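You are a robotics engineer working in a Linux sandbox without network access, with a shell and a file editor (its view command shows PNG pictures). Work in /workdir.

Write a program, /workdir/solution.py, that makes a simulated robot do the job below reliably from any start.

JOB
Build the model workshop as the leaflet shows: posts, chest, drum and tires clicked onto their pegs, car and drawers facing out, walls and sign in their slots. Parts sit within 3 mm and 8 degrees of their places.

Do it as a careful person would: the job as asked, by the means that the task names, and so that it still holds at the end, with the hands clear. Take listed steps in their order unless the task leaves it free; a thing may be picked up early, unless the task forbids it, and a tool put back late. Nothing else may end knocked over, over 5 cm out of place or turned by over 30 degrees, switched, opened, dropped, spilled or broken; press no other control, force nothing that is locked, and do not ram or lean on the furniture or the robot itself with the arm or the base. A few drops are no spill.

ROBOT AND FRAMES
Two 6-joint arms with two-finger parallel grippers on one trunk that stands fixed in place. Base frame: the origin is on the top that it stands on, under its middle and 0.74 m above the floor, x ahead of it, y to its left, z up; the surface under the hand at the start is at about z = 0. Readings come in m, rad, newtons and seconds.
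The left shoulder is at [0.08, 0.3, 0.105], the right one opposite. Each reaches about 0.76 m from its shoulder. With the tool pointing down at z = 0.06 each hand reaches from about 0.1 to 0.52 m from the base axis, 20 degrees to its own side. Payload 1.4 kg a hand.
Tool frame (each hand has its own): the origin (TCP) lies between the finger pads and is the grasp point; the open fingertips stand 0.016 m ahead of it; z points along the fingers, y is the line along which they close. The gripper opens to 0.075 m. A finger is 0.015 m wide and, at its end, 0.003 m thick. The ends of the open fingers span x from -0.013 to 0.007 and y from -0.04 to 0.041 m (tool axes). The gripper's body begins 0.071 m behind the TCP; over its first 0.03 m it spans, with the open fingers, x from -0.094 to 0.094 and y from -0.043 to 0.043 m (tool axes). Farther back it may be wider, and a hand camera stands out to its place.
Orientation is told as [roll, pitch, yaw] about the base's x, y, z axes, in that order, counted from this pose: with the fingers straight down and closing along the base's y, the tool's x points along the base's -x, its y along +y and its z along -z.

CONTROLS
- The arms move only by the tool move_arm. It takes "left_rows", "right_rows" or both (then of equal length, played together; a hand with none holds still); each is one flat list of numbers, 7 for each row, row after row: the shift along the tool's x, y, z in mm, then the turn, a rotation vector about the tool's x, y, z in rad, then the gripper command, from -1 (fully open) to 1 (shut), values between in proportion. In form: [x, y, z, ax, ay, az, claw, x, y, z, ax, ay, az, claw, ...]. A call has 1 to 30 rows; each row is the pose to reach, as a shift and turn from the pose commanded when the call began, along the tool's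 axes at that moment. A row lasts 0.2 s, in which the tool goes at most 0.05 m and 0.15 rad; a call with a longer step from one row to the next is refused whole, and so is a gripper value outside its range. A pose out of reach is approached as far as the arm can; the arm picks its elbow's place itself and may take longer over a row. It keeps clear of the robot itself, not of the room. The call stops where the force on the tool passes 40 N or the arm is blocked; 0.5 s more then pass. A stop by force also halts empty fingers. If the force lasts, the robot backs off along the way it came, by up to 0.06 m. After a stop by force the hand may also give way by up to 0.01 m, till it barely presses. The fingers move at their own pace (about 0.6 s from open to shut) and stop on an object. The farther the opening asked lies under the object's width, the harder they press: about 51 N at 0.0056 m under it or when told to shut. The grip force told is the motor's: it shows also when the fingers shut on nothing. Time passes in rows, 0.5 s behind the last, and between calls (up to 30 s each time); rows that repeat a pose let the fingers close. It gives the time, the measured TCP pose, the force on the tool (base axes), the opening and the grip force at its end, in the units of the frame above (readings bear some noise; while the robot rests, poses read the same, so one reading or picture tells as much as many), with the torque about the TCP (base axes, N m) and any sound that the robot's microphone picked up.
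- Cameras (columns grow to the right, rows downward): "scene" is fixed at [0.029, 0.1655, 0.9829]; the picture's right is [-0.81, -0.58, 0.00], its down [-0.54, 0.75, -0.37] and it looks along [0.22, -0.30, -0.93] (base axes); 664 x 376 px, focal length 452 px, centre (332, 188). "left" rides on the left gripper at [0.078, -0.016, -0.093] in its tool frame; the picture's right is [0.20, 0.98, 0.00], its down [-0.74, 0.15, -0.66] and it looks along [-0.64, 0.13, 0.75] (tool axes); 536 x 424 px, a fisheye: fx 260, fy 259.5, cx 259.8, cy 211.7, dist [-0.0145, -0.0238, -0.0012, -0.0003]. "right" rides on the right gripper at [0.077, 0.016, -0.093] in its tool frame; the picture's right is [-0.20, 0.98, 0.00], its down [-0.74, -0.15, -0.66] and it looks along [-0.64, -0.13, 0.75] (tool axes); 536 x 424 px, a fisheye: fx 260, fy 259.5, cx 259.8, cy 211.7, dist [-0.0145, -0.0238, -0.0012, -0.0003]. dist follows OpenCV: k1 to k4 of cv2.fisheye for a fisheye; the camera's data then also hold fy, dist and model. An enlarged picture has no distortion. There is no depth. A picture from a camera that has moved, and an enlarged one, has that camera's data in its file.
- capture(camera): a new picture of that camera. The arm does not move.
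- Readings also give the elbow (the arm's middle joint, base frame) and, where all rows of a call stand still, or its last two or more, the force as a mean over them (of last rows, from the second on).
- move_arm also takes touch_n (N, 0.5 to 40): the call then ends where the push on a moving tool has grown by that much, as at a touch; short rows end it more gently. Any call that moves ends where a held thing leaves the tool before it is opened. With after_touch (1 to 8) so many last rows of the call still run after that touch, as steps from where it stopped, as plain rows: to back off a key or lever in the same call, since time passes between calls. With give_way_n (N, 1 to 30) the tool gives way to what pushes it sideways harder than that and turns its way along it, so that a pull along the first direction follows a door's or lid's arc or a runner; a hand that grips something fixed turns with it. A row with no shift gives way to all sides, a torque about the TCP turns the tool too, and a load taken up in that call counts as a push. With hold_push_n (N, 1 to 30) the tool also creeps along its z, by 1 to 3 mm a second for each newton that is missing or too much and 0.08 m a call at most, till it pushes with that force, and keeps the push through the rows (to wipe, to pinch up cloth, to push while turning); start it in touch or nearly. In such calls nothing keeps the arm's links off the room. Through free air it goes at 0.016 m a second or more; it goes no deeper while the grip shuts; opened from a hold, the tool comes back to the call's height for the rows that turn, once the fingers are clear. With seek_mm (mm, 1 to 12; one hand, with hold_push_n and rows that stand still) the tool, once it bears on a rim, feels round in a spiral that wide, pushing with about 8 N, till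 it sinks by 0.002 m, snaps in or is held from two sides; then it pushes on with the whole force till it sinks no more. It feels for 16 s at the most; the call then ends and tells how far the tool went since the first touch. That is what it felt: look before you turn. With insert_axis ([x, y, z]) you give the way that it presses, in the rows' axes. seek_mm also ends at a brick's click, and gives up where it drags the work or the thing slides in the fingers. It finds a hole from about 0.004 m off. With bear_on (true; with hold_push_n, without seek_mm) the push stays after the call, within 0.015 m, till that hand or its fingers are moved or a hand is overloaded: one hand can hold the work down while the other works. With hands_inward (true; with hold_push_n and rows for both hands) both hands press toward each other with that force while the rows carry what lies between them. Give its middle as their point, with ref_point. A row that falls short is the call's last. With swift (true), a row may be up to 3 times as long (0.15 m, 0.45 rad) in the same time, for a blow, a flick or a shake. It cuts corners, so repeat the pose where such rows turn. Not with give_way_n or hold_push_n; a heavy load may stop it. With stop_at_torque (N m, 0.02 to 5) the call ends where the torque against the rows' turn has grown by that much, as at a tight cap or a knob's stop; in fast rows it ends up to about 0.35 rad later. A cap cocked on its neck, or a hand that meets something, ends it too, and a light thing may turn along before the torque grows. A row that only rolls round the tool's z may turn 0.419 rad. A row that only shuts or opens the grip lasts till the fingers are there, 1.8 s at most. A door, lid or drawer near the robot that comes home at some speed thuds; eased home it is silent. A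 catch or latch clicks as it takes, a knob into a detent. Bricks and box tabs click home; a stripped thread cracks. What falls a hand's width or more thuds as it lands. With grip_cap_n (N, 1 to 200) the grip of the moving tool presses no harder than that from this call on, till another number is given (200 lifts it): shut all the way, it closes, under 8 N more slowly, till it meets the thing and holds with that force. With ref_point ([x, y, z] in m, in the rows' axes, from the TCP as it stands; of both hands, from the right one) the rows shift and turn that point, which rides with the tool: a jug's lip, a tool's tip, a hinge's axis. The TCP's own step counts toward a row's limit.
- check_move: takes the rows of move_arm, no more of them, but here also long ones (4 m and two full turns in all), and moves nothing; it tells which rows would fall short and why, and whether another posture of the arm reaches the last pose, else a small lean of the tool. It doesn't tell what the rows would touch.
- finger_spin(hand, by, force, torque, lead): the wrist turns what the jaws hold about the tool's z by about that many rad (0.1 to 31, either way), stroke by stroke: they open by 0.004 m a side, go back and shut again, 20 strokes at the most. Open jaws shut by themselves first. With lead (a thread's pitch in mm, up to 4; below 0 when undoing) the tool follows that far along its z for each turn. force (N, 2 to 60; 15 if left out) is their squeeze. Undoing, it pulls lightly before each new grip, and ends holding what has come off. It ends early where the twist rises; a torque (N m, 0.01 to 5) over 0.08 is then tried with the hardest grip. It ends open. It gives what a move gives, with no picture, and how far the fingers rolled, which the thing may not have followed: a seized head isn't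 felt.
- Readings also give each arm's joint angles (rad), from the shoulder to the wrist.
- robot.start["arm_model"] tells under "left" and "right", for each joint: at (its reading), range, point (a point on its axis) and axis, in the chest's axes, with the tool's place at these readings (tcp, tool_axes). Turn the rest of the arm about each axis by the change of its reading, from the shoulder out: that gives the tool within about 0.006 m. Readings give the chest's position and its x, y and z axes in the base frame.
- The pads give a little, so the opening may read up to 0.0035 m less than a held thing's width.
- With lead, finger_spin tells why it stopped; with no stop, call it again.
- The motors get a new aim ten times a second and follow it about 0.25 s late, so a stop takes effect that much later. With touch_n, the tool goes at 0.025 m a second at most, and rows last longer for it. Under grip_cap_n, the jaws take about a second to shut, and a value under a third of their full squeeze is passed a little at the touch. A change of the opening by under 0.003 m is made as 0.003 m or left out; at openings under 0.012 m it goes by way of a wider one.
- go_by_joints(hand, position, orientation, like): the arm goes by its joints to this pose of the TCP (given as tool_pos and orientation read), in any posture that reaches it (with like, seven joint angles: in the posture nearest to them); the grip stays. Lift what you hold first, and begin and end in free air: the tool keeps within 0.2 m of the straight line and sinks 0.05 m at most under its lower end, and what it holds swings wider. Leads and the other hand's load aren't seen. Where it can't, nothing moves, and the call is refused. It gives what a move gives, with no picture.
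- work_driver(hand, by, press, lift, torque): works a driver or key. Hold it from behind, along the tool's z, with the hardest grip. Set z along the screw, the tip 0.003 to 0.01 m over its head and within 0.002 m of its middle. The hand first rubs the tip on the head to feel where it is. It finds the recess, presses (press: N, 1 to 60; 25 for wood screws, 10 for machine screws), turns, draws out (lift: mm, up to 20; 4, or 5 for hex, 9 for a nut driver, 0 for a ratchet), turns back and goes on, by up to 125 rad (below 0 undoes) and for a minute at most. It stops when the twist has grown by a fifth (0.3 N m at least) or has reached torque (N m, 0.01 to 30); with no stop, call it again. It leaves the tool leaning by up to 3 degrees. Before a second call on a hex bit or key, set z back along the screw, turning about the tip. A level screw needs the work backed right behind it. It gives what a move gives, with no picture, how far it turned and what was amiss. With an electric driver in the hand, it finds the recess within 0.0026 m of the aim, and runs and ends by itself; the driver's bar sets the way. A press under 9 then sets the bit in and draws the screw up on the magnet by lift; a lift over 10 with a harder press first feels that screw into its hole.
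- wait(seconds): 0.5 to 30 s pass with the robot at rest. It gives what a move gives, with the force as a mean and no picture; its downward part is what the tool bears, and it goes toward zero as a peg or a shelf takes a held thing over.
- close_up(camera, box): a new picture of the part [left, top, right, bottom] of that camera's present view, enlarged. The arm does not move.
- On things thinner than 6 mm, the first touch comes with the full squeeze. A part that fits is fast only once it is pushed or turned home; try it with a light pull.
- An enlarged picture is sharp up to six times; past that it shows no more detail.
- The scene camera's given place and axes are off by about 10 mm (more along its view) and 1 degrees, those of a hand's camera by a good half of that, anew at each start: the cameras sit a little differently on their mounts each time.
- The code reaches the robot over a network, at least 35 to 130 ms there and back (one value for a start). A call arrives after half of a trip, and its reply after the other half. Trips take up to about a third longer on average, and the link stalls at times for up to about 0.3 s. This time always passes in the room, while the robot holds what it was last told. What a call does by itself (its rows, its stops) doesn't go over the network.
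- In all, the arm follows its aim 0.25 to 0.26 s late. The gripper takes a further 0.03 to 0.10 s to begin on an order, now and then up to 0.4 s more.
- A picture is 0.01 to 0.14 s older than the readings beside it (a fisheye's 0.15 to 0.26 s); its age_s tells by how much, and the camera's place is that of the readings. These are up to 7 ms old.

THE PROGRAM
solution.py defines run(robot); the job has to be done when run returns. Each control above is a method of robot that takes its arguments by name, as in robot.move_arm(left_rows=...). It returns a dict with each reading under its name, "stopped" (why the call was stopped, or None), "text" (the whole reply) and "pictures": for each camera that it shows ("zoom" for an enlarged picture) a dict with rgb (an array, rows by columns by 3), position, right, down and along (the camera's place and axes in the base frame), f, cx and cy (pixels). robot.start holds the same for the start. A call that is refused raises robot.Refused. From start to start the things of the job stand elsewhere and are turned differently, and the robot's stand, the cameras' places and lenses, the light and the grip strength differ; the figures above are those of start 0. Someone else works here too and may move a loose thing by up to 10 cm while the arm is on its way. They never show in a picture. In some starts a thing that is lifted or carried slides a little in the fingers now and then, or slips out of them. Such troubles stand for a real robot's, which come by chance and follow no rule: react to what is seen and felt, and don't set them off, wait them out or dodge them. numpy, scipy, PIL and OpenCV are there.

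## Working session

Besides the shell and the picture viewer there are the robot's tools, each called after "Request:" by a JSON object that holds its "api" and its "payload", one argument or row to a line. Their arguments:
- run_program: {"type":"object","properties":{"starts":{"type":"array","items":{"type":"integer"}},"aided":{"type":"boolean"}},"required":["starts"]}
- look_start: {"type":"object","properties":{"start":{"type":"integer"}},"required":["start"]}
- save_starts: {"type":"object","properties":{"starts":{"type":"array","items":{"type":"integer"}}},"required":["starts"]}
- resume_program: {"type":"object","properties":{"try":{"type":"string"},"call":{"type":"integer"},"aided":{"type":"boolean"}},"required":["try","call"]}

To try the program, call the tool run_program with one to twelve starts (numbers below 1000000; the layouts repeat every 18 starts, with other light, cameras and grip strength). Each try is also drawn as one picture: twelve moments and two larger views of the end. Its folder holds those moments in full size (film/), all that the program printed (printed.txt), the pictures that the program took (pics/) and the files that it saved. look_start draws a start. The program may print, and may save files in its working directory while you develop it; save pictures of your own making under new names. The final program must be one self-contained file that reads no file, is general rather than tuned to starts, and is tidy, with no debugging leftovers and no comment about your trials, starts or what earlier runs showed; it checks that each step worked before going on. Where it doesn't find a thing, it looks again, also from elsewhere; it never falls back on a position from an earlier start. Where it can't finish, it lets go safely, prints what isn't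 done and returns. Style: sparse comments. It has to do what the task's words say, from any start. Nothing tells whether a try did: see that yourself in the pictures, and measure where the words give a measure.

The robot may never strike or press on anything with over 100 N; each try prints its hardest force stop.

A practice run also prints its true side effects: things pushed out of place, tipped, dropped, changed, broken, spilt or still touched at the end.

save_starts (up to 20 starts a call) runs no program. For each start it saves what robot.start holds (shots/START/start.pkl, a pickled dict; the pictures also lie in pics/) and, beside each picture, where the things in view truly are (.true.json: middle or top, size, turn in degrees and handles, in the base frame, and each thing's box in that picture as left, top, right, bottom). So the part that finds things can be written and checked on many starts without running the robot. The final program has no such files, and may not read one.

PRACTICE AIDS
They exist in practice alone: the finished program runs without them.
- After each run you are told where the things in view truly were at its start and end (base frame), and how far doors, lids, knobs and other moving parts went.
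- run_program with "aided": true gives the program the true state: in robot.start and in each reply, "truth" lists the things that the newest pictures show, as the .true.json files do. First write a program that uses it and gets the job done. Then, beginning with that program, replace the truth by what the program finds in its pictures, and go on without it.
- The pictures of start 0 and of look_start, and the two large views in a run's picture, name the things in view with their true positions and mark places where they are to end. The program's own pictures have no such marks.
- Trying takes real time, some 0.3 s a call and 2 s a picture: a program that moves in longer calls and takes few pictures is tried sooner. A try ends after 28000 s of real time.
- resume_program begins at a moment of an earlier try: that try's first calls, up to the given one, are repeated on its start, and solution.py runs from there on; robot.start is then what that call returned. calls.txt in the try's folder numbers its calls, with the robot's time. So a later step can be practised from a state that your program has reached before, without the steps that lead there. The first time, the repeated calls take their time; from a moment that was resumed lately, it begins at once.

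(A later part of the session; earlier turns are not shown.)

Request:
{"api": "run_program", "payload": {
  "starts": [60,61,62,63,64,65,66,67,68,69,70,71],
  "aided": true
}}

```text
start 60: the program ran to its end; ended at 1080 s after 648 calls; force stops 0; side effects: none; picture: runs/027_start60/film.png
truly, at the start (base frame, m): workshop floor slab middle [0.288, 0.073, 0.013], turned -168.0 degrees; long brick wall middle [0.338, 0.402, 0.051], turned 1.0 degrees; notched brick wall middle [0.339, 0.357, 0.051], turned 1.0 degrees; notched brick wall middle [0.34, 0.312, 0.051], turned 1.0 degrees; workshop sign middle [0.341, 0.267, 0.021], turned 1.0 degrees; lift deck middle [0.32, -0.126, 0.009], turned -83.0 degrees; show coupe middle [0.3, -0.255, 0.015], turned -107.0 degrees; lift post middle [0.137, 0.197, 0.007], turned -17.0 degrees; lift post middle [0.461, 0.067, 0.009], turned -166.0 degrees; tool chest middle [0.208, -0.218, 0.01], turned 157.0 degrees; oil drum middle [0.386, -0.25, 0.01], turned -75.0 degrees; tire stack middle [0.454, -0.122, 0.013], turned 112.0 degrees; model workshop leaflet middle [0.59, 0.004, 0.133], turned -89.0 degrees; flat box leaflet middle [0.578, 0.449, 0.133], turned 91.0 degrees; dashboard middle [0.346, 0.51, 0.017], turned -89.0 degrees; push bar middle [0.431, 0.526, 0.01], turned -89.0 degrees
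truly, at the end (base frame, m): workshop floor slab middle [0.288, 0.073, 0.013], turned -168.0 degrees; long brick wall middle [0.303, 0.003, 0.053], turned 12.0 degrees; notched brick wall middle [0.396, 0.095, 0.053], turned -78.0 degrees; notched brick wall middle [0.454, 0.138, 0.012], turned 92.0 degrees; workshop sign middle [0.341, 0.267, 0.021], turned 1.0 degrees; lift deck middle [0.327, 0.078, 0.049], turned 11.0 degrees; show coupe middle [0.326, 0.079, 0.065], turned 99.0 degrees; lift post middle [0.284, 0.07, 0.04], turned 85.0 degrees; lift post middle [0.368, 0.087, 0.04], turned -46.0 degrees; tool chest middle [0.237, 0.013, 0.032], turned -169.0 degrees; oil drum middle [0.208, 0.056, 0.029], turned -126.0 degrees; tire stack middle [0.229, 0.105, 0.029], turned 170.0 degrees; windshield middle [0.251, 0.503, 0.015], turned -89.0 degrees; dashboard middle [0.346, 0.51, 0.017], turned -89.0 degrees; open cab middle [0.249, 0.593, 0.019], turned -89.0 degrees; pickup bed middle [0.344, 0.595, 0.014], turned -89.0 degrees
the side wall slipped out of the hand
not done: side wall, sign

start 61: the program ran to its end; ended at 1254 s after 733 calls; force stops 0; side effects: none; picture: runs/027_start61/film.png
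truly, at the start (base frame, m): workshop floor slab middle [0.326, 0.055, 0.013], turned 3.0 degrees; long brick wall middle [0.353, 0.374, 0.051], turned 2.0 degrees; notched brick wall middle [0.355, 0.329, 0.051], turned 2.0 degrees; notched brick wall middle [0.357, 0.284, 0.051], turned 2.0 degrees; workshop sign middle [0.359, 0.239, 0.021], turned 2.0 degrees; lift deck middle [0.399, -0.104, 0.009], turned -84.0 degrees; show coupe middle [0.389, -0.272, 0.016], turned -32.0 degrees; lift post middle [0.48, 0.081, 0.009], turned -10.0 degrees; lift post middle [0.289, -0.185, 0.009], turned -115.0 degrees; tool chest middle [0.22, -0.11, 0.009], turned -24.0 degrees; oil drum middle [0.477, -0.01, 0.01], turned 72.0 degrees; tire stack middle [0.294, -0.247, 0.013], turned -48.0 degrees; dashboard middle [0.359, 0.481, 0.017], turned -88.0 degrees; flat box leaflet middle [0.593, 0.426, 0.133], turned 92.0 degrees; windshield middle [0.264, 0.473, 0.015], turned -88.0 degrees; push bar middle [0.443, 0.5, 0.01], turned -88.0 degrees
truly, at the end (base frame, m): workshop floor slab middle [0.326, 0.055, 0.013], turned 3.0 degrees; long brick wall middle [0.322, 0.126, 0.053], turned 3.0 degrees; notched brick wall middle [0.423, 0.205, 0.026], turned -88.0 degrees; notched brick wall middle [0.216, 0.05, 0.053], turned 92.0 degrees; workshop sign middle [0.358, 0.239, 0.021], turned 2.0 degrees; lift deck middle [0.288, 0.056, 0.049], turned 3.0 degrees; show coupe middle [0.287, 0.054, 0.065], turned -87.0 degrees; lift post middle [0.245, 0.054, 0.04], turned 131.0 degrees; lift post middle [0.331, 0.058, 0.04], turned -43.0 degrees; tool chest middle [0.385, 0.106, 0.032], turned 2.0 degrees; oil drum middle [0.408, 0.059, 0.029], turned 49.0 degrees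; tire stack middle [0.38, 0.014, 0.029], turned -66.0 degrees; windshield middle [0.264, 0.473, 0.015], turned -88.0 degrees; open cab middle [0.261, 0.563, 0.019], turned -88.0 degrees; dashboard middle [0.359, 0.481, 0.017], turned -88.0 degrees; pickup bed middle [0.356, 0.566, 0.014], turned -88.0 degrees
the post slipped out of the hand
the deck slipped out of the hand
the side wall slipped out of the hand
not done: side wall, sign

start 62: the program ran to its end; ended at 1264 s after 742 calls; force stops 0; side effects: none; picture: runs/027_start62/film.png
truly, at the start (base frame, m): workshop floor slab middle [0.286, -0.005, 0.013], turned 1.0 degrees; long brick wall middle [0.325, 0.271, 0.051], turned 4.0 degrees; notched brick wall middle [0.329, 0.226, 0.051], turned 4.0 degrees; notched brick wall middle [0.332, 0.181, 0.051], turned 4.0 degrees; workshop sign middle [0.336, 0.137, 0.021], turned 4.0 degrees; lift deck middle [0.399, -0.181, 0.009], turned -122.0 degrees; show coupe middle [0.433, -0.371, 0.015], turned 57.0 degrees; lift post middle [0.204, -0.138, 0.008], turned 164.0 degrees; lift post middle [0.268, -0.315, 0.009], turned 63.0 degrees; tool chest middle [0.272, -0.218, 0.01], turned -78.0 degrees; oil drum middle [0.348, -0.364, 0.01], turned 115.0 degrees; tire stack middle [0.274, -0.37, 0.013], turned -57.0 degrees; dashboard middle [0.327, 0.379, 0.017], turned -86.0 degrees; push bar middle [0.411, 0.4, 0.01], turned -86.0 degrees; flat box leaflet middle [0.563, 0.332, 0.133], turned 94.0 degrees; windshield middle [0.233, 0.367, 0.015], turned -86.0 degrees
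truly, at the end (base frame, m): workshop floor slab middle [0.286, -0.006, 0.013], turned 1.0 degrees; long brick wall middle [0.409, 0.37, 0.022], turned 22.0 degrees; notched brick wall middle [0.396, -0.004, 0.053], turned 91.0 degrees; notched brick wall middle [0.176, -0.008, 0.053], turned 91.0 degrees; workshop sign middle [0.287, -0.06, 0.1], turned 1.0 degrees; lift deck middle [0.248, -0.005, 0.049], turned 1.0 degrees; show coupe middle [0.247, -0.006, 0.065], turned -88.0 degrees; lift post middle [0.205, -0.006, 0.04], turned 147.0 degrees; lift post middle [0.291, -0.004, 0.04], turned -83.0 degrees; tool chest middle [0.347, 0.044, 0.032], turned 1.0 degrees; oil drum middle [0.368, -0.004, 0.029], turned -178.0 degrees; tire stack middle [0.339, -0.048, 0.029], turned -63.0 degrees; open cab middle [0.226, 0.457, 0.019], turned -86.0 degrees; windshield middle [0.233, 0.367, 0.015], turned -86.0 degrees; dashboard middle [0.327, 0.381, 0.017], turned -87.0 degrees; pickup bed middle [0.321, 0.464, 0.014], turned -86.0 degrees
the long wall slipped out of the hand
not done: long wall

start 63: the program ran to its end; ended at 1152 s after 709 calls; force stops 0; side effects: none; picture: runs/027_start63/film.png
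truly, at the start (base frame, m): workshop floor slab middle [0.293, 0.024, 0.013], turned -90.0 degrees; long brick wall middle [0.327, 0.334, 0.051], turned -1.0 degrees; notched brick wall middle [0.326, 0.289, 0.051], turned -1.0 degrees; notched brick wall middle [0.326, 0.244, 0.051], turned -1.0 degrees; workshop sign middle [0.334, 0.369, 0.016], turned -3.0 degrees; lift deck middle [0.307, -0.166, 0.009], turned -91.0 degrees; show coupe middle [0.327, -0.302, 0.015], turned 111.0 degrees; lift post middle [0.169, 0.155, 0.007], turned 32.0 degrees; lift post middle [0.416, -0.25, 0.009], turned 31.0 degrees; tool chest middle [0.393, -0.159, 0.016], turned -93.0 degrees; oil drum middle [0.434, -0.085, 0.01], turned -93.0 degrees; tire stack middle [0.162, -0.212, 0.012], turned 21.0 degrees; dashboard middle [0.339, 0.441, 0.017], turned -91.0 degrees; windshield middle [0.244, 0.438, 0.015], turned -91.0 degrees; push bar middle [0.424, 0.455, 0.01], turned -91.0 degrees; open cab middle [0.246, 0.528, 0.019], turned -91.0 degrees
truly, at the end (base frame, m): workshop floor slab middle [0.293, 0.024, 0.013], turned -90.0 degrees; long brick wall middle [0.364, 0.024, 0.053], turned -90.0 degrees; notched brick wall middle [0.537, 0.382, 0.006], turned -80.0 degrees; notched brick wall middle [0.294, 0.134, 0.053], turned 0.0 degrees; workshop sign middle [0.334, 0.369, 0.016], turned -3.0 degrees; lift deck middle [0.295, 0.063, 0.049], turned -90.0 degrees; show coupe middle [0.296, 0.06, 0.065], turned -180.0 degrees; lift post middle [0.295, 0.019, 0.04], turned -156.0 degrees; lift post middle [0.295, 0.105, 0.04], turned -154.0 degrees; tool chest middle [0.341, -0.038, 0.032], turned -90.0 degrees; oil drum middle [0.293, -0.058, 0.029], turned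 -168.0 degrees; tire stack middle [0.249, -0.028, 0.029], turned -5.0 degrees; windshield middle [0.244, 0.438, 0.015], turned -91.0 degrees; dashboard middle [0.339, 0.441, 0.017], turned -91.0 degrees; open cab middle [0.246, 0.528, 0.019], turned -91.0 degrees; pickup bed middle [0.341, 0.526, 0.014], turned -91.0 degrees
the long wall slipped out of the hand
the side wall slipped out of the hand
not done: side wall, sign

start 64: the program ran to its end; ended at 1436 s after 1056 calls; force stops 0; side effects: none; picture: runs/027_start64/film.png
truly, at the start (base frame, m): workshop floor slab middle [0.377, -0.055, 0.013], turned -92.0 degrees; long brick wall middle [0.415, 0.251, 0.051], turned -5.0 degrees; notched brick wall middle [0.411, 0.206, 0.051], turned -5.0 degrees; notched brick wall middle [0.407, 0.161, 0.051], turned -5.0 degrees; workshop sign middle [0.403, 0.116, 0.021], turned -5.0 degrees; lift deck middle [0.353, -0.277, 0.009], turned -84.0 degrees; show coupe middle [0.387, -0.386, 0.016], turned 171.0 degrees; lift post middle [0.25, 0.026, 0.009], turned 169.0 degrees; lift post middle [0.222, -0.253, 0.009], turned 145.0 degrees; tool chest middle [0.455, -0.318, 0.01], turned -22.0 degrees; oil drum middle [0.503, 0.049, 0.01], turned 14.0 degrees; tire stack middle [0.236, -0.336, 0.013], turned -172.0 degrees; dashboard middle [0.434, 0.357, 0.017], turned -95.0 degrees; windshield middle [0.339, 0.36, 0.015], turned -95.0 degrees; push bar middle [0.52, 0.365, 0.01], turned -95.0 degrees; open cab middle [0.347, 0.45, 0.019], turned -95.0 degrees
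truly, at the end (base frame, m): workshop floor slab middle [0.377, -0.055, 0.013], turned -92.0 degrees; long brick wall middle [0.448, -0.058, 0.053], turned -92.0 degrees; notched brick wall middle [0.638, 0.09, 0.006], turned -180.0 degrees; notched brick wall middle [0.38, 0.055, 0.053], turned -2.0 degrees; workshop sign middle [0.403, 0.116, 0.021], turned -5.0 degrees; lift deck middle [0.381, -0.017, 0.049], turned -92.0 degrees; show coupe middle [0.381, -0.017, 0.065], turned 179.0 degrees; lift post middle [0.381, 0.026, 0.04], turned -173.0 degrees; lift post middle [0.379, -0.06, 0.04], turned 158.0 degrees; tool chest middle [0.423, -0.119, 0.032], turned -92.0 degrees; oil drum middle [0.375, -0.137, 0.029], turned 25.0 degrees; tire stack middle [0.332, -0.106, 0.029], turned -154.0 degrees; windshield middle [0.339, 0.36, 0.015], turned -95.0 degrees; open cab middle [0.347, 0.45, 0.019], turned -95.0 degrees; dashboard middle [0.434, 0.357, 0.017], turned -95.0 degrees; pickup bed middle [0.442, 0.442, 0.014], turned -95.0 degrees
the side wall slipped out of the hand
the hand does not get down to the side wall
not done: side wall, sign

start 65: the program ran to its end; ended at 2520 s after 1460 calls; force stops 0; side effects: none; picture: runs/027_start65/film.png
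truly, at the start (base frame, m): workshop floor slab middle [0.279, -0.04, 0.013], turned -162.0 degrees; long brick wall middle [0.322, 0.258, 0.051], turned 6.0 degrees; notched brick wall middle [0.326, 0.213, 0.051], turned 6.0 degrees; notched brick wall middle [0.331, 0.169, 0.051], turned 6.0 degrees; workshop sign middle [0.335, 0.124, 0.021], turned 6.0 degrees; lift deck middle [0.374, -0.239, 0.009], turned -83.0 degrees; show coupe middle [0.339, -0.376, 0.016], turned 147.0 degrees; lift post middle [0.472, -0.271, 0.009], turned -61.0 degrees; lift post middle [0.224, -0.319, 0.007], turned 140.0 degrees; tool chest middle [0.445, 0.002, 0.01], turned 75.0 degrees; oil drum middle [0.266, -0.23, 0.01], turned -140.0 degrees; tire stack middle [0.289, -0.278, 0.013], turned 9.0 degrees; dashboard middle [0.321, 0.366, 0.017], turned -84.0 degrees; windshield middle [0.227, 0.352, 0.015], turned -84.0 degrees; push bar middle [0.404, 0.39, 0.01], turned -84.0 degrees; pickup bed middle [0.313, 0.451, 0.014], turned -84.0 degrees
truly, at the end (base frame, m): workshop floor slab middle [0.278, -0.029, 0.013], turned -160.0 degrees; long brick wall middle [0.307, 0.104, 0.034], turned 14.0 degrees; notched brick wall middle [0.175, -0.067, 0.053], turned -70.0 degrees; notched brick wall middle [0.381, 0.008, 0.053], turned -70.0 degrees; workshop sign middle [0.323, 0.122, 0.021], turned 6.0 degrees; lift deck middle [0.314, -0.018, 0.049], turned 20.0 degrees; show coupe middle [0.313, -0.02, 0.065], turned 109.0 degrees; lift post middle [0.355, -0.004, 0.04], turned 133.0 degrees; lift post middle [0.274, -0.033, 0.04], turned -34.0 degrees; tool chest middle [0.236, -0.096, 0.032], turned -160.0 degrees; oil drum middle [0.201, -0.057, 0.029], turned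 -98.0 degrees; tire stack middle [0.214, -0.006, 0.029], turned 4.0 degrees; open cab middle [0.218, 0.441, 0.019], turned -84.0 degrees; windshield middle [0.227, 0.352, 0.015], turned -84.0 degrees; dashboard middle [0.321, 0.366, 0.017], turned -84.0 degrees; pickup bed middle [0.313, 0.451, 0.014], turned -84.0 degrees
the long wall slipped out of the hand
the slab is not where it was
the slab is not where it was
the slab is not where it was
the side wall does not go into its place
the side wall may not stand as it was put
the hand does not get down to the sign
the hand does not get down to the sign
the hand does not get down to the sign
the hand does not get down to the sign
the hand does not get down to the sign
the hand does not get down to the sign
the hand does not get down to the sign
the hand does not get down to the sign
the sign is not where it was
a sign was not found
the sign is not where it was
the sign is not where it was
a sign was not found
not done: long wall, sign

start 66: the program ran to its end; ended at 1275 s after 838 calls; force stops 0; side effects: none; picture: runs/027_start66/film.png
truly, at the start (base frame, m): workshop floor slab middle [0.371, 0.051, 0.013], turned -85.0 degrees; long brick wall middle [0.343, 0.357, 0.051], turned 5.0 degrees; notched brick wall middle [0.347, 0.312, 0.051], turned 5.0 degrees; notched brick wall middle [0.351, 0.267, 0.051], turned 5.0 degrees; workshop sign middle [0.47, 0.121, 0.016], turned -86.0 degrees; lift deck middle [0.397, -0.172, 0.009], turned -62.0 degrees; show coupe middle [0.374, -0.299, 0.016], turned 176.0 degrees; lift post middle [0.239, -0.065, 0.009], turned -159.0 degrees; lift post middle [0.284, -0.166, 0.009], turned 173.0 degrees; tool chest middle [0.292,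 -0.24, 0.01], turned 42.0 degrees; oil drum middle [0.459, -0.282, 0.01], turned 106.0 degrees; tire stack middle [0.244, 0.122, 0.013], turned -37.0 degrees; dashboard middle [0.343, 0.465, 0.017], turned -85.0 degrees; push bar middle [0.426, 0.488, 0.01], turned -85.0 degrees; flat box leaflet middle [0.579, 0.421, 0.133], turned 95.0 degrees; windshield middle [0.249, 0.451, 0.015], turned -85.0 degrees
truly, at the end (base frame, m): workshop floor slab middle [0.371, 0.051, 0.013], turned -85.0 degrees; long brick wall middle [0.442, 0.057, 0.053], turned -85.0 degrees; notched brick wall middle [0.381, -0.059, 0.053], turned 5.0 degrees; notched brick wall middle [0.36, 0.161, 0.053], turned 5.0 degrees; workshop sign middle [0.317, 0.045, 0.1], turned -85.0 degrees; lift deck middle [0.37, 0.089, 0.049], turned -84.0 degrees; show coupe middle [0.369, 0.088, 0.065], turned -175.0 degrees; lift post middle [0.373, 0.046, 0.04], turned 148.0 degrees; lift post middle [0.366, 0.132, 0.04], turned -147.0 degrees; tool chest middle [0.424, -0.007, 0.032], turned -85.0 degrees; oil drum middle [0.378, -0.031, 0.029], turned 138.0 degrees; tire stack middle [0.332, -0.005, 0.029], turned -14.0 degrees; windshield middle [0.249, 0.451, 0.015], turned -85.0 degrees; dashboard middle [0.343, 0.465, 0.017], turned -85.0 degrees; open cab middle [0.241, 0.541, 0.019], turned -85.0 degrees; pickup bed middle [0.335, 0.549, 0.014], turned -85.0 degrees
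the long wall slipped out of the hand
the grip on the long wall is amiss
the workshop is built

start 67: the program ran to its end; ended at 1184 s after 717 calls; force stops 0; side effects: none; picture: runs/027_start67/film.png
truly, at the start (base frame, m): workshop floor slab middle [0.345, -0.034, 0.013], turned -92.0 degrees; long brick wall middle [0.379, 0.266, 0.051], turned 0.0 degrees; notched brick wall middle [0.379, 0.221, 0.051], turned 0.0 degrees; notched brick wall middle [0.379, 0.176, 0.051], turned 0.0 degrees; workshop sign middle [0.235, 0.097, 0.016], turned 90.0 degrees; lift deck middle [0.339, -0.228, 0.009], turned -84.0 degrees; show coupe middle [0.389, -0.381, 0.015], turned 90.0 degrees; lift post middle [0.319, -0.403, 0.007], turned -103.0 degrees; lift post middle [0.253, -0.353, 0.009], turned 1.0 degrees; tool chest middle [0.484, -0.208, 0.01], turned 65.0 degrees; oil drum middle [0.233, -0.262, 0.009], turned 48.0 degrees; tire stack middle [0.471, -0.266, 0.013], turned -4.0 degrees; dashboard middle [0.388, 0.373, 0.017], turned -90.0 degrees; push bar middle [0.473, 0.389, 0.01], turned -90.0 degrees; windshield middle [0.293, 0.368, 0.015], turned -90.0 degrees; pickup bed middle [0.388, 0.458, 0.014], turned -90.0 degrees
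truly, at the end (base frame, m): workshop floor slab middle [0.371, -0.049, 0.013], turned -92.0 degrees; long brick wall middle [0.429, -0.172, 0.036], turned -84.0 degrees; notched brick wall middle [0.379, 0.224, 0.051], turned 0.0 degrees; notched brick wall middle [0.375, 0.061, 0.053], turned -2.0 degrees; workshop sign middle [0.235, 0.097, 0.016], turned 90.0 degrees; lift deck middle [0.375, -0.011, 0.049], turned -92.0 degrees; show coupe middle [0.374, -0.011, 0.065], turned 178.0 degrees; lift post middle [0.373, -0.054, 0.04], turned -23.0 degrees; lift post middle [0.376, 0.032, 0.04], turned 84.0 degrees; tool chest middle [0.417, -0.113, 0.032], turned -92.0 degrees; oil drum middle [0.368, -0.131, 0.029], turned 138.0 degrees; tire stack middle [0.325, -0.099, 0.029], turned 9.0 degrees; open cab middle [0.293, 0.458, 0.019], turned -90.0 degrees; dashboard middle [0.388, 0.373, 0.017], turned -90.0 degrees; pickup bed middle [0.388, 0.458, 0.014], turned -90.0 degrees; bucket seat middle [0.282, 0.618, 0.018], turned -90.0 degrees
the slab is not where it was
the long wall slipped out of the hand
the hand does not get down to the car
the hand does not get down to the car
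the hand does not get down to the car
the hand does not get down to the car
the hand does not get down to the car
the hand does not get down to the car
not done: long wall, side wall, sign

start 68: the program ran to its end; ended at 2307 s after 1515 calls; force stops 0; side effects: none; picture: runs/027_start68/film.png
truly, at the start (base frame, m): workshop floor slab middle [0.294, -0.041, 0.013], turned 176.0 degrees; long brick wall middle [0.383, 0.311, 0.051], turned -3.0 degrees; notched brick wall middle [0.381, 0.266, 0.051], turned -3.0 degrees; notched brick wall middle [0.379, 0.221, 0.051], turned -3.0 degrees; workshop sign middle [0.377, 0.176, 0.021], turned -3.0 degrees; lift deck middle [0.33, -0.201, 0.009], turned -97.0 degrees; show coupe middle [0.367, -0.34, 0.015], turned -116.0 degrees; lift post middle [0.229, -0.21, 0.009], turned 115.0 degrees; lift post middle [0.284, -0.337, 0.009], turned -123.0 degrees; tool chest middle [0.439, 0.099, 0.01], turned 174.0 degrees; oil drum middle [0.469, -0.286, 0.01], turned 92.0 degrees; tire stack middle [0.211, -0.304, 0.013], turned -100.0 degrees; dashboard middle [0.398, 0.417, 0.017], turned -93.0 degrees; windshield middle [0.303, 0.417, 0.015], turned -93.0 degrees; push bar middle [0.484, 0.428, 0.01], turned -93.0 degrees; pickup bed middle [0.402, 0.502, 0.014], turned -93.0 degrees
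truly, at the end (base frame, m): workshop floor slab middle [0.294, -0.042, 0.013], turned 175.0 degrees; long brick wall middle [0.385, 0.076, 0.004], turned -5.0 degrees; notched brick wall middle [0.368, 0.315, 0.051], turned -3.0 degrees; notched brick wall middle [0.404, -0.051, 0.053], turned -95.0 degrees; workshop sign middle [0.377, 0.176, 0.021], turned -3.0 degrees; lift deck middle [0.332, -0.047, 0.049], turned -5.0 degrees; show coupe middle [0.331, -0.047, 0.065], turned 85.0 degrees; lift post middle [0.375, -0.05, 0.04], turned 21.0 degrees; lift post middle [0.289, -0.044, 0.04], turned 17.0 degrees; tool chest middle [0.229, -0.085, 0.032], turned 175.0 degrees; oil drum middle [0.212, -0.035, 0.029], turned 83.0 degrees; tire stack middle [0.246, 0.006, 0.029], turned -90.0 degrees; windshield middle [0.303, 0.417, 0.015], turned -93.0 degrees; dashboard middle [0.398, 0.417, 0.017], turned -93.0 degrees; pickup bed middle [0.402, 0.502, 0.014], turned -93.0 degrees; push bar middle [0.484, 0.428, 0.01], turned -93.0 degrees
the drum does not come down where it should
the long wall slipped out of the hand
the side wall does not go into its place
the side wall may not stand as it was put
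the slab is not where it was
the slab is not where it was
the slab is not where it was
the slab is not where it was
the slab is not where it was
the slab is not where it was
the slab is not where it was
the slab is not where it was
the slab is not where it was
the slab is not where it was
the side wall does not come down where it should
the slab is not where it was
the slab is not where it was
the slab is not where it was
the slab is not where it was
the slab is not where it was
the slab is not where it was
the slab is not where it was
the slab is not where it was
the slab is not where it was
the slab is not where it was
the slab is not where it was
not done: long wall, side wall, sign

start 69: the program ran to its end; ended at 1135 s after 718 calls; force stops 0; side effects: none; picture: runs/027_start69/film.png
truly, at the start (base frame, m): workshop floor slab middle [0.344, 0.097, 0.013], turned -89.0 degrees; long brick wall middle [0.346, 0.375, 0.051], turned 0.0 degrees; notched brick wall middle [0.346, 0.33, 0.051], turned 0.0 degrees; notched brick wall middle [0.346, 0.285, 0.051], turned 0.0 degrees; workshop sign middle [0.346, 0.24, 0.021], turned 0.0 degrees; lift deck middle [0.32, -0.157, 0.009], turned -84.0 degrees; show coupe middle [0.214, -0.061, 0.015], turned 178.0 degrees; lift post middle [0.136, -0.122, 0.007], turned 25.0 degrees; lift post middle [0.447, -0.172, 0.009], turned -2.0 degrees; tool chest middle [0.423, -0.091, 0.01], turned -137.0 degrees; oil drum middle [0.236, 0.019, 0.01], turned 93.0 degrees; tire stack middle [0.453, -0.033, 0.013], turned 173.0 degrees; dashboard middle [0.355, 0.482, 0.017], turned -90.0 degrees; flat box leaflet middle [0.587, 0.418, 0.133], turned 90.0 degrees; push bar middle [0.44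, 0.498, 0.01], turned -90.0 degrees; windshield middle [0.26, 0.477, 0.015], turned -90.0 degrees
truly, at the end (base frame, m): workshop floor slab middle [0.344, 0.097, 0.013], turned -89.0 degrees; long brick wall middle [0.415, 0.097, 0.053], turned -89.0 degrees; notched brick wall middle [0.343, 0.207, 0.053], turned 1.0 degrees; notched brick wall middle [0.539, 0.365, 0.006], turned -18.0 degrees; workshop sign middle [0.346, 0.24, 0.021], turned 0.0 degrees; lift deck middle [0.346, 0.135, 0.049], turned -89.0 degrees; show coupe middle [0.346, 0.134, 0.065], turned -180.0 degrees; lift post middle [0.346, 0.092, 0.04], turned 145.0 degrees; lift post middle [0.345, 0.178, 0.04], turned -175.0 degrees; tool chest middle [0.393, 0.035, 0.032], turned -89.0 degrees; oil drum middle [0.345, 0.015, 0.029], turned 156.0 degrees; tire stack middle [0.301, 0.044, 0.029], turned -163.0 degrees; windshield middle [0.26, 0.477, 0.015], turned -90.0 degrees; dashboard middle [0.355, 0.482, 0.017], turned -90.0 degrees; open cab middle [0.26, 0.567, 0.019], turned -90.0 degrees; pickup bed middle [0.355, 0.567, 0.014], turned -90.0 degrees
the side wall slipped out of the hand
not done: side wall, sign

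start 70: the program ran to its end; ended at 1951 s after 1133 calls; force stops 2, the hardest at 59 N; side effects: none; picture: runs/027_start70/film.png
truly, at the start (base frame, m): workshop floor slab middle [0.237, 0.041, 0.013], turned -3.0 degrees; long brick wall middle [0.397, 0.319, 0.051], turned -3.0 degrees; notched brick wall middle [0.395, 0.274, 0.051], turned -3.0 degrees; notched brick wall middle [0.393, 0.229, 0.051], turned -3.0 degrees; workshop sign middle [0.391, 0.184, 0.021], turned -3.0 degrees; lift deck middle [0.33, -0.231, 0.009], turned -95.0 degrees; show coupe middle [0.457, -0.34, 0.015], turned -65.0 degrees; lift post middle [0.18, -0.081, 0.007], turned 36.0 degrees; lift post middle [0.457, -0.13, 0.009], turned 135.0 degrees; tool chest middle [0.219, -0.203, 0.009], turned 101.0 degrees; oil drum middle [0.468, 0.131, 0.01], turned -165.0 degrees; tire stack middle [0.438, -0.019, 0.013], turned -47.0 degrees; dashboard middle [0.412, 0.426, 0.017], turned -93.0 degrees; windshield middle [0.317, 0.425, 0.015], turned -93.0 degrees; push bar middle [0.497, 0.437, 0.01], turned -93.0 degrees; pickup bed middle [0.416, 0.511, 0.014], turned -93.0 degrees
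truly, at the end (base frame, m): workshop floor slab middle [0.237, 0.039, 0.013], turned -4.0 degrees; long brick wall middle [0.447, 0.127, 0.016], turned -11.0 degrees; notched brick wall middle [0.127, 0.047, 0.053], turned 86.0 degrees; notched brick wall middle [0.347, 0.031, 0.053], turned 86.0 degrees; workshop sign middle [0.211, -0.128, 0.015], turned 0.0 degrees; lift deck middle [0.2, 0.044, 0.049], turned -4.0 degrees; show coupe middle [0.199, 0.046, 0.065], turned -94.0 degrees; lift post middle [0.242, 0.041, 0.04], turned -40.0 degrees; lift post middle [0.156, 0.047, 0.04], turned -91.0 degrees; tool chest middle [0.302, 0.082, 0.032], turned -5.0 degrees; oil drum middle [0.319, 0.033, 0.029], turned 165.0 degrees; tire stack middle [0.285, -0.009, 0.029], turned -9.0 degrees; windshield middle [0.317, 0.425, 0.015], turned -93.0 degrees; dashboard middle [0.412, 0.426, 0.017], turned -93.0 degrees; push bar middle [0.497, 0.437, 0.01], turned -93.0 degrees; flat box leaflet middle [0.64, 0.35, 0.133], turned 87.0 degrees
the long wall slipped out of the hand
a long wall was not found
the hand does not get down to the sign
the hand does not get down to the sign
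the hand does not get down to the sign
the hand does not get down to the sign
the hand does not get down to the sign
the hand does not get down to the sign
the hand does not get down to the sign
the hand does not get down to the sign
the hand does not get down to the sign
the hand does not get down to the sign
the hand does not get down to the sign
the hand does not get down to the sign
the hand does not get down to the sign
the hand does not get down to the sign
the sign does not go into its place
the sign may not stand as it was put
a long wall was not found
not done: long wall, sign

start 71: the program ran to its end; ended at 1231 s after 818 calls; force stops 0; side effects: none; picture: runs/027_start71/film.png
truly, at the start (base frame, m): workshop floor slab middle [0.297, 0.073, 0.013], turned -179.0 degrees; long brick wall middle [0.334, 0.324, 0.051], turned 4.0 degrees; notched brick wall middle [0.337, 0.279, 0.051], turned 4.0 degrees; notched brick wall middle [0.341, 0.234, 0.051], turned 4.0 degrees; workshop sign middle [0.344, 0.189, 0.021], turned 4.0 degrees; lift deck middle [0.327, -0.183, 0.009], turned -96.0 degrees; show coupe middle [0.394, -0.328, 0.015], turned 54.0 degrees; lift post middle [0.241, -0.062, 0.009], turned -135.0 degrees; lift post middle [0.292, -0.094, 0.009], turned 15.0 degrees; tool chest middle [0.473, 0.023, 0.01], turned 107.0 degrees; oil drum middle [0.231, -0.215, 0.01], turned 176.0 degrees; tire stack middle [0.464, -0.19, 0.013], turned -160.0 degrees; dashboard middle [0.336, 0.431, 0.017], turned -86.0 degrees; push bar middle [0.42, 0.452, 0.01], turned -86.0 degrees; flat box leaflet middle [0.572, 0.383, 0.133], turned 94.0 degrees; windshield middle [0.242, 0.42, 0.015], turned -86.0 degrees
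truly, at the end (base frame, m): workshop floor slab middle [0.297, 0.073, 0.013], turned -179.0 degrees; long brick wall middle [0.298, 0.002, 0.053], turned 1.0 degrees; notched brick wall middle [0.407, 0.075, 0.053], turned -89.0 degrees; notched brick wall middle [0.187, 0.073, 0.053], turned -89.0 degrees; workshop sign middle [0.296, 0.128, 0.1], turned 1.0 degrees; lift deck middle [0.336, 0.071, 0.049], turned 1.0 degrees; show coupe middle [0.335, 0.072, 0.065], turned 90.0 degrees; lift post middle [0.378, 0.072, 0.04], turned -45.0 degrees; lift post middle [0.292, 0.071, 0.04], turned -147.0 degrees; tool chest middle [0.236, 0.025, 0.032], turned -179.0 degrees; oil drum middle [0.215, 0.072, 0.029], turned 165.0 degrees; tire stack middle [0.245, 0.117, 0.029], turned -157.0 degrees; windshield middle [0.242, 0.42, 0.015], turned -86.0 degrees; open cab middle [0.236, 0.509, 0.019], turned -86.0 degrees; dashboard middle [0.336, 0.431, 0.017], turned -86.0 degrees; pickup bed middle [0.33, 0.516, 0.014], turned -86.0 degrees
the long wall slipped out of the hand
the workshop is built
```

```bash
cd /workdir && ls && wc -l src/*.py && cat build.sh && cat sm.sh lg.sh && ls tries | tail -15
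```

```text
__pycache__
ba.py
bak
bench.py
build.sh
cal1.pkl
cal2.pkl
cal3.pkl
cal4.pkl
cal5.pkl
chestfront.pkl
dev.py
e1.py
e2.py
e3.py
e4.py
e5.py
e6.py
ed.py
exp
fake.py
ins.py
lg.sh
lib0.py
meas.py
mksnap.py
mont.py
ov.py
p1.py
pics
py
raw.py
rc.py
refine.py
rep.py
replay.py
res.py
runs
shots
signface.pkl
sm.sh
snap.py
solution.py
src
start0
t1.py
t10.py
t11.py
t12.py
t13.py
t14.py
t15.py
t16.py
t17.py
t18.py
t19.py
t2.py
t20.py
t21.py
t22.py
t23.py
t24.py
t25.py
t26.py
t27.py
t28.py
t29.py
t3.py
t30.py
t31.py
t32.py
t33.py
t34.py
t35.py
t36.py
t37.py
t38.py
t39.py
t4.py
t40.py
t41.py
t42.py
t43.py
t44.py
t45.py
t46.py
t47.py
t48.py
t49.py
t5.py
t50.py
t51.py
t52.py
t53.py
t54.py
t55.py
t56.py
t57.py
t58.py
t59.py
t6.py
t60.py
t61.py
t62.py
t63.py
t64.py
t65.py
t66.py
t67.py
t68.py
t69.py
t7.py
t70.py
t71.py
t72.py
t73.py
t74.py
t75.py
t76.py
t77.py
t78.py
t79.py
t8.py
t9.py
tr.py
tt.py
v
views.pkl
w1.py
w2.py
w3.py
   206 src/a_geom.py
   157 src/b_arm.py
   320 src/c_vision.py
   208 src/d_parts.py
   200 src/e_motion.py
   125 src/f_calib.py
   148 src/g_cell.py
   150 src/h_plan.py
   512 src/i_find.py
   394 src/j_hands.py
   196 src/k_job.py
    77 src/z_debug.py
  2693 total
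#!/bin/bash
# build.sh            -> final program;  build.sh dev [extra files] -> with the debugging layer
cd /workdir
if [ "$1" = dev ]; then shift; cat src/[a-y]_*.py src/z_debug.py "$@" > solution.py; else cat src/[a-y]_*.py | grep -v '^ *\(LOG\|SHOW\)(' > solution.py; fi
python3 -m py_compile solution.py && wc -l solution.py
#!/bin/bash
# short story of runs
for d in runs/$1*; do echo "## $d $(grep -h ' real ' $d/log.txt | tail -1) $(grep -h misfit $d/log.txt|cut -d']' -f2-)"; grep -h "HOME\|TROUBLE\|FATAL\|stuck\|no plan\|STOP\|thud\|Error" $d/log.txt | grep -v "sank and bears" | sed -E 's/^\[([0-9]+) [0-9]+s\] HOME (.*) ([0-9])$/\2:\3/; s/^\[([0-9]+) [0-9]+s\] /\n  @\1 /; s/stopped in row [0-9]+ //' | cut -c1-90 | tr '\n' ' ' | sed 's/   */ | /g'; echo; done
#!/bin/bash
# lg.sh 16_6 lo hi [pattern]
d=$(ls -d runs/$(printf %03d ${1%_*})_start${1#*_}); awk -v a=$2 -v b=$3 '{n=substr($1,2)+0} n>=a&&n<=b' $d/log.txt | grep -E "${4:-.}" | sed -E 's/^\[([0-9]+) [0-9]+s\]/\1/; s/  +/ /g; s/\[ /[/g; s/share //' | cut -c1-170ls: cannot access 'tries': No such file or directory
```

```bash
cd /workdir && ./build.sh && ./sm.sh 027
```

```text
2583 solution.py
## runs/027_start60 [647 1080s] real 2194  misfit 48 []
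post:0 post:0 deck:0 car:0 chest:0 tires:0 | @444 STOP (right hand): the force on the tool changed by as much as was asked; the | drum:0 long wall:0 side wall:0 | @575 SOUND thud | @575 TROUBLE the side wall slipped out of the hand | @595 ==== no plan side wall | @595 ==== stuck side wall | @624 ==== stuck side wall 
## runs/027_start61 [732 1254s] real 2747  misfit 51 []
post:0 | @152 STOP (right hand): the held thing left the tool; the commanded pose is now the | @152 SOUND thud | @152 TROUBLE the post slipped out of the hand post:0 | @234 STOP (right hand): the held thing left the tool; the commanded pose is now the | @234 TROUBLE the deck slipped out of the hand deck:0 car:0 chest:0 tires:0 | @451 STOP (right hand): the force on the tool changed by as much as was asked; the | drum:0 long wall:0 | @553 TROUBLE the side wall slipped out of the hand | @571 ==== no plan side wall side wall:0 | @657 ==== stuck side wall | @703 ==== stuck side wall 
## runs/027_start62 [741 1264s] real 2924  misfit 48 []
post:0 post:1 deck:0 car:0 chest:0 tires:0 drum:0 | @484 TROUBLE the long wall slipped out of the hand | @497 ==== no plan long wall | @497 ==== stuck long wall side wall:1 side wall:0 sign:0 | @725 ==== stuck long wall 
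## runs/027_start63 [708 1152s] real 2499  misfit 43 []
post:0 post:0 deck:0 car:1 chest:0 tires:0 | @453 STOP (left hand): the force on the tool changed by as much as was asked; the c drum:0 | @510 STOP (left hand): the held thing left the tool; the commanded pose is now the | @510 TROUBLE the long wall slipped out of the hand long wall:0 side wall:0 | @620 SOUND thud | @620 TROUBLE the side wall slipped out of the hand | @651 ==== no plan side wall | @651 ==== stuck side wall | @677 ==== stuck side wall 
## runs/027_start64 [1055 1436s] real 3455  misfit 46 []
post:1 post:1 deck:0 car:0 car:1 chest:4 tires:0 | @695 STOP (right hand): the force on the tool changed by as much as was asked; the | drum:0 car:2 long wall:0 | @911 SOUND thud | @911 TROUBLE the side wall slipped out of the hand | @930 ==== no plan side wall | @935 STOP (left hand): the force on the tool changed by as much as was asked; the c | @935 TROUBLE the hand does not get down to the side wall side wall:0 | @993 ==== stuck side wall | @1024 ==== stuck side wall 
## runs/027_start65 [1459 2520s] real 5625  misfit 59 []
post:1 post:0 deck:0 car:0 chest:1 tires:0 drum:0 | @558 SOUND thud | @558 TROUBLE the long wall slipped out of the hand | @571 ==== no plan long wall | @571 ==== stuck long wall | @620 TROUBLE the slab is not where it was | @639 TROUBLE the slab is not where it was | @665 TROUBLE the slab is not where it was | @959 TROUBLE the side wall does not go into its place | @974 TROUBLE the side wall may not stand as it was put side wall:0 side wall:0 | @1083 STOP (left hand): the force on the tool changed by as much as was asked; the c | @1083 TROUBLE the hand does not get down to the sign | @1093 STOP (left hand): the force on the tool changed by as much as was asked; the c | @1093 TROUBLE the hand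 does not get down to the sign | @1102 STOP (left hand): the force on the tool changed by as much as was asked; the c | @1102 TROUBLE the hand does not get down to the sign | @1112 STOP (left hand): the force on the tool changed by as much as was asked; the c | @1112 TROUBLE the hand does not get down to the sign | @1122 TROUBLE the hand does not get down to the sign | @1131 STOP (left hand): the force on the tool changed by as much as was asked; the c | @1131 TROUBLE the hand does not get down to the sign | @1141 STOP (left hand): the force on the tool changed by as much as was asked; the c | @1141 TROUBLE the hand does not get down to the sign | @1152 STOP (left hand): the force on the tool changed by as much as was asked; the c | @1152 TROUBLE the hand does not get down to the sign | @1158 TROUBLE the sign is not where it was | @1263 ==== stuck sign | @1288 ==== stuck long wall | @1345 TROUBLE the sign is not where it was | @1351 TROUBLE the sign is not where it was | @1443 ==== stuck sign 
## runs/027_start66 [837 1275s] real 2800  misfit 45 []
post:1 post:1 deck:0 car:0 chest:0 tires:0 drum:1 | @599 TROUBLE the long wall slipped out of the hand | @620 TROUBLE the grip on the long wall is amiss long wall:0 side wall:0 side wall:0 sign:0 
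## runs/027_start67 [716 1183s] real 2558  misfit 65 []
 | @149 TROUBLE the slab is not where it was post:0 post:0 deck:0 car:0 car:0 chest:0 tires:0 drum:0 | @520 TROUBLE the long wall slipped out of the hand | @532 ==== no plan long wall | @532 ==== stuck long wall side wall:0 | @581 ==== stuck side wall | @604 STOP (right hand): the force on the tool changed by as much as was asked; the | @604 TROUBLE the hand does not get down to the car | @614 TROUBLE the hand does not get down to the car | @622 STOP (right hand): the force on the tool changed by as much as was asked; the | @622 TROUBLE the hand does not get down to the car | @630 TROUBLE the hand does not get down to the car | @640 TROUBLE the hand does not get down to the car | @648 TROUBLE the hand does not get down to the car car:0 | @703 ==== stuck long wall | @703 ==== stuck side wall 
## runs/027_start68 [1514 2307s] real 6266  misfit 54 []
post:0 post:0 deck:0 car:0 chest:0 tires:0 | @458 STOP (right hand): the force on the tool changed by as much as was asked; the | @460 TROUBLE the drum does not come down where it should | @464 STOP (right hand): the force on the tool changed by as much as was asked; the | drum:0 | @508 SOUND thud | @508 TROUBLE the long wall slipped out of the hand | @523 ==== no plan long wall | @523 ==== stuck long wall | @738 TROUBLE the side wall does not go into its place | @748 TROUBLE the side wall may not stand as it was put | @820 TROUBLE the slab is not where it was | @835 TROUBLE the slab is not where it was | @860 TROUBLE the slab is not where it was | @873 TROUBLE the slab is not where it was | @887 TROUBLE the slab is not where it was | @900 TROUBLE the slab is not where it was | @915 TROUBLE the slab is not where it was | @923 TROUBLE the slab is not where it was | @938 TROUBLE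 the slab is not where it was | @950 TROUBLE the slab is not where it was | @1052 TROUBLE the slab is not where it was | @1060 TROUBLE the slab is not where it was | @1074 TROUBLE the slab is not where it was | @1088 TROUBLE the slab is not where it was | @1100 TROUBLE the slab is not where it was | @1114 TROUBLE the slab is not where it was | @1128 TROUBLE the slab is not where it was | @1139 TROUBLE the slab is not where it was | @1164 TROUBLE the slab is not where it was | @1189 TROUBLE the slab is not where it was | @1212 TROUBLE the slab is not where it was side wall:4 | @1496 ==== stuck long wall 
## runs/027_start69 [717 1135s] real 2570  misfit 38 []
post:0 post:1 deck:0 car:0 chest:0 tires:1 | @513 STOP (right hand): the force on the tool changed by as much as was asked; the drum:0 long wall:0 side wall:0 | @647 SOUND thud | @647 TROUBLE the side wall slipped out of the hand | @664 ==== no plan side wall | @664 ==== stuck side wall | @692 ==== stuck side wall 
## runs/027_start70 [1132 1951s] real 4252  misfit 48 []
post:0 post:0 deck:0 car:0 chest:0 tires:0 drum:0 | @474 SOUND thud | @474 TROUBLE the long wall slipped out of the hand | @526 ==== stuck long wall side wall:0 side wall:0 | @663 STOP (left hand): the force on the tool passed its limit at 59 N (the readings | @663 TROUBLE the hand does not get down to the sign | @673 STOP (left hand): the force on the tool changed by as much as was asked; the c | @673 TROUBLE the hand does not get down to the sign | @682 TROUBLE the hand does not get down to the sign | @690 TROUBLE the hand does not get down to the sign | @696 STOP (left hand): the force on the tool changed by as much as was asked; the c | @696 TROUBLE the hand does not get down to the sign | @702 STOP (left hand): the force on the tool changed by as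 much as was asked; the c | @702 TROUBLE the hand does not get down to the sign | @708 TROUBLE the hand does not get down to the sign | @716 TROUBLE the hand does not get down to the sign | @723 STOP (left hand): the force on the tool passed its limit at 53 N (the readings | @723 TROUBLE the hand does not get down to the sign | @729 STOP (left hand): the force on the tool changed by as much as was asked; the c | @729 TROUBLE the hand does not get down to the sign | @735 STOP (left hand): the force on the tool changed by as much as was asked; the c | @735 TROUBLE the hand does not get down to the sign | @742 STOP (left hand): the force on the tool changed by as much as was asked; the c | @742 TROUBLE the hand does not get down to the sign | @748 STOP (left hand): the force on the tool changed by as much as was asked; the c | @748 TROUBLE the hand does not get down to the sign | @754 STOP (left hand): the force on the tool changed by as much as was asked; the c | @754 TROUBLE the hand does not get down to the sign | @969 TROUBLE the sign does not go into its place | @1101 ==== stuck long wall 
## runs/027_start71 [817 1231s] real 2712  misfit 89 []
post:1 post:0 deck:0 car:0 chest:1 tires:0 drum:0 | @531 SOUND thud | @531 TROUBLE the long wall slipped out of the hand long wall:0 side wall:0 side wall:0 car:0 sign:0 
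```

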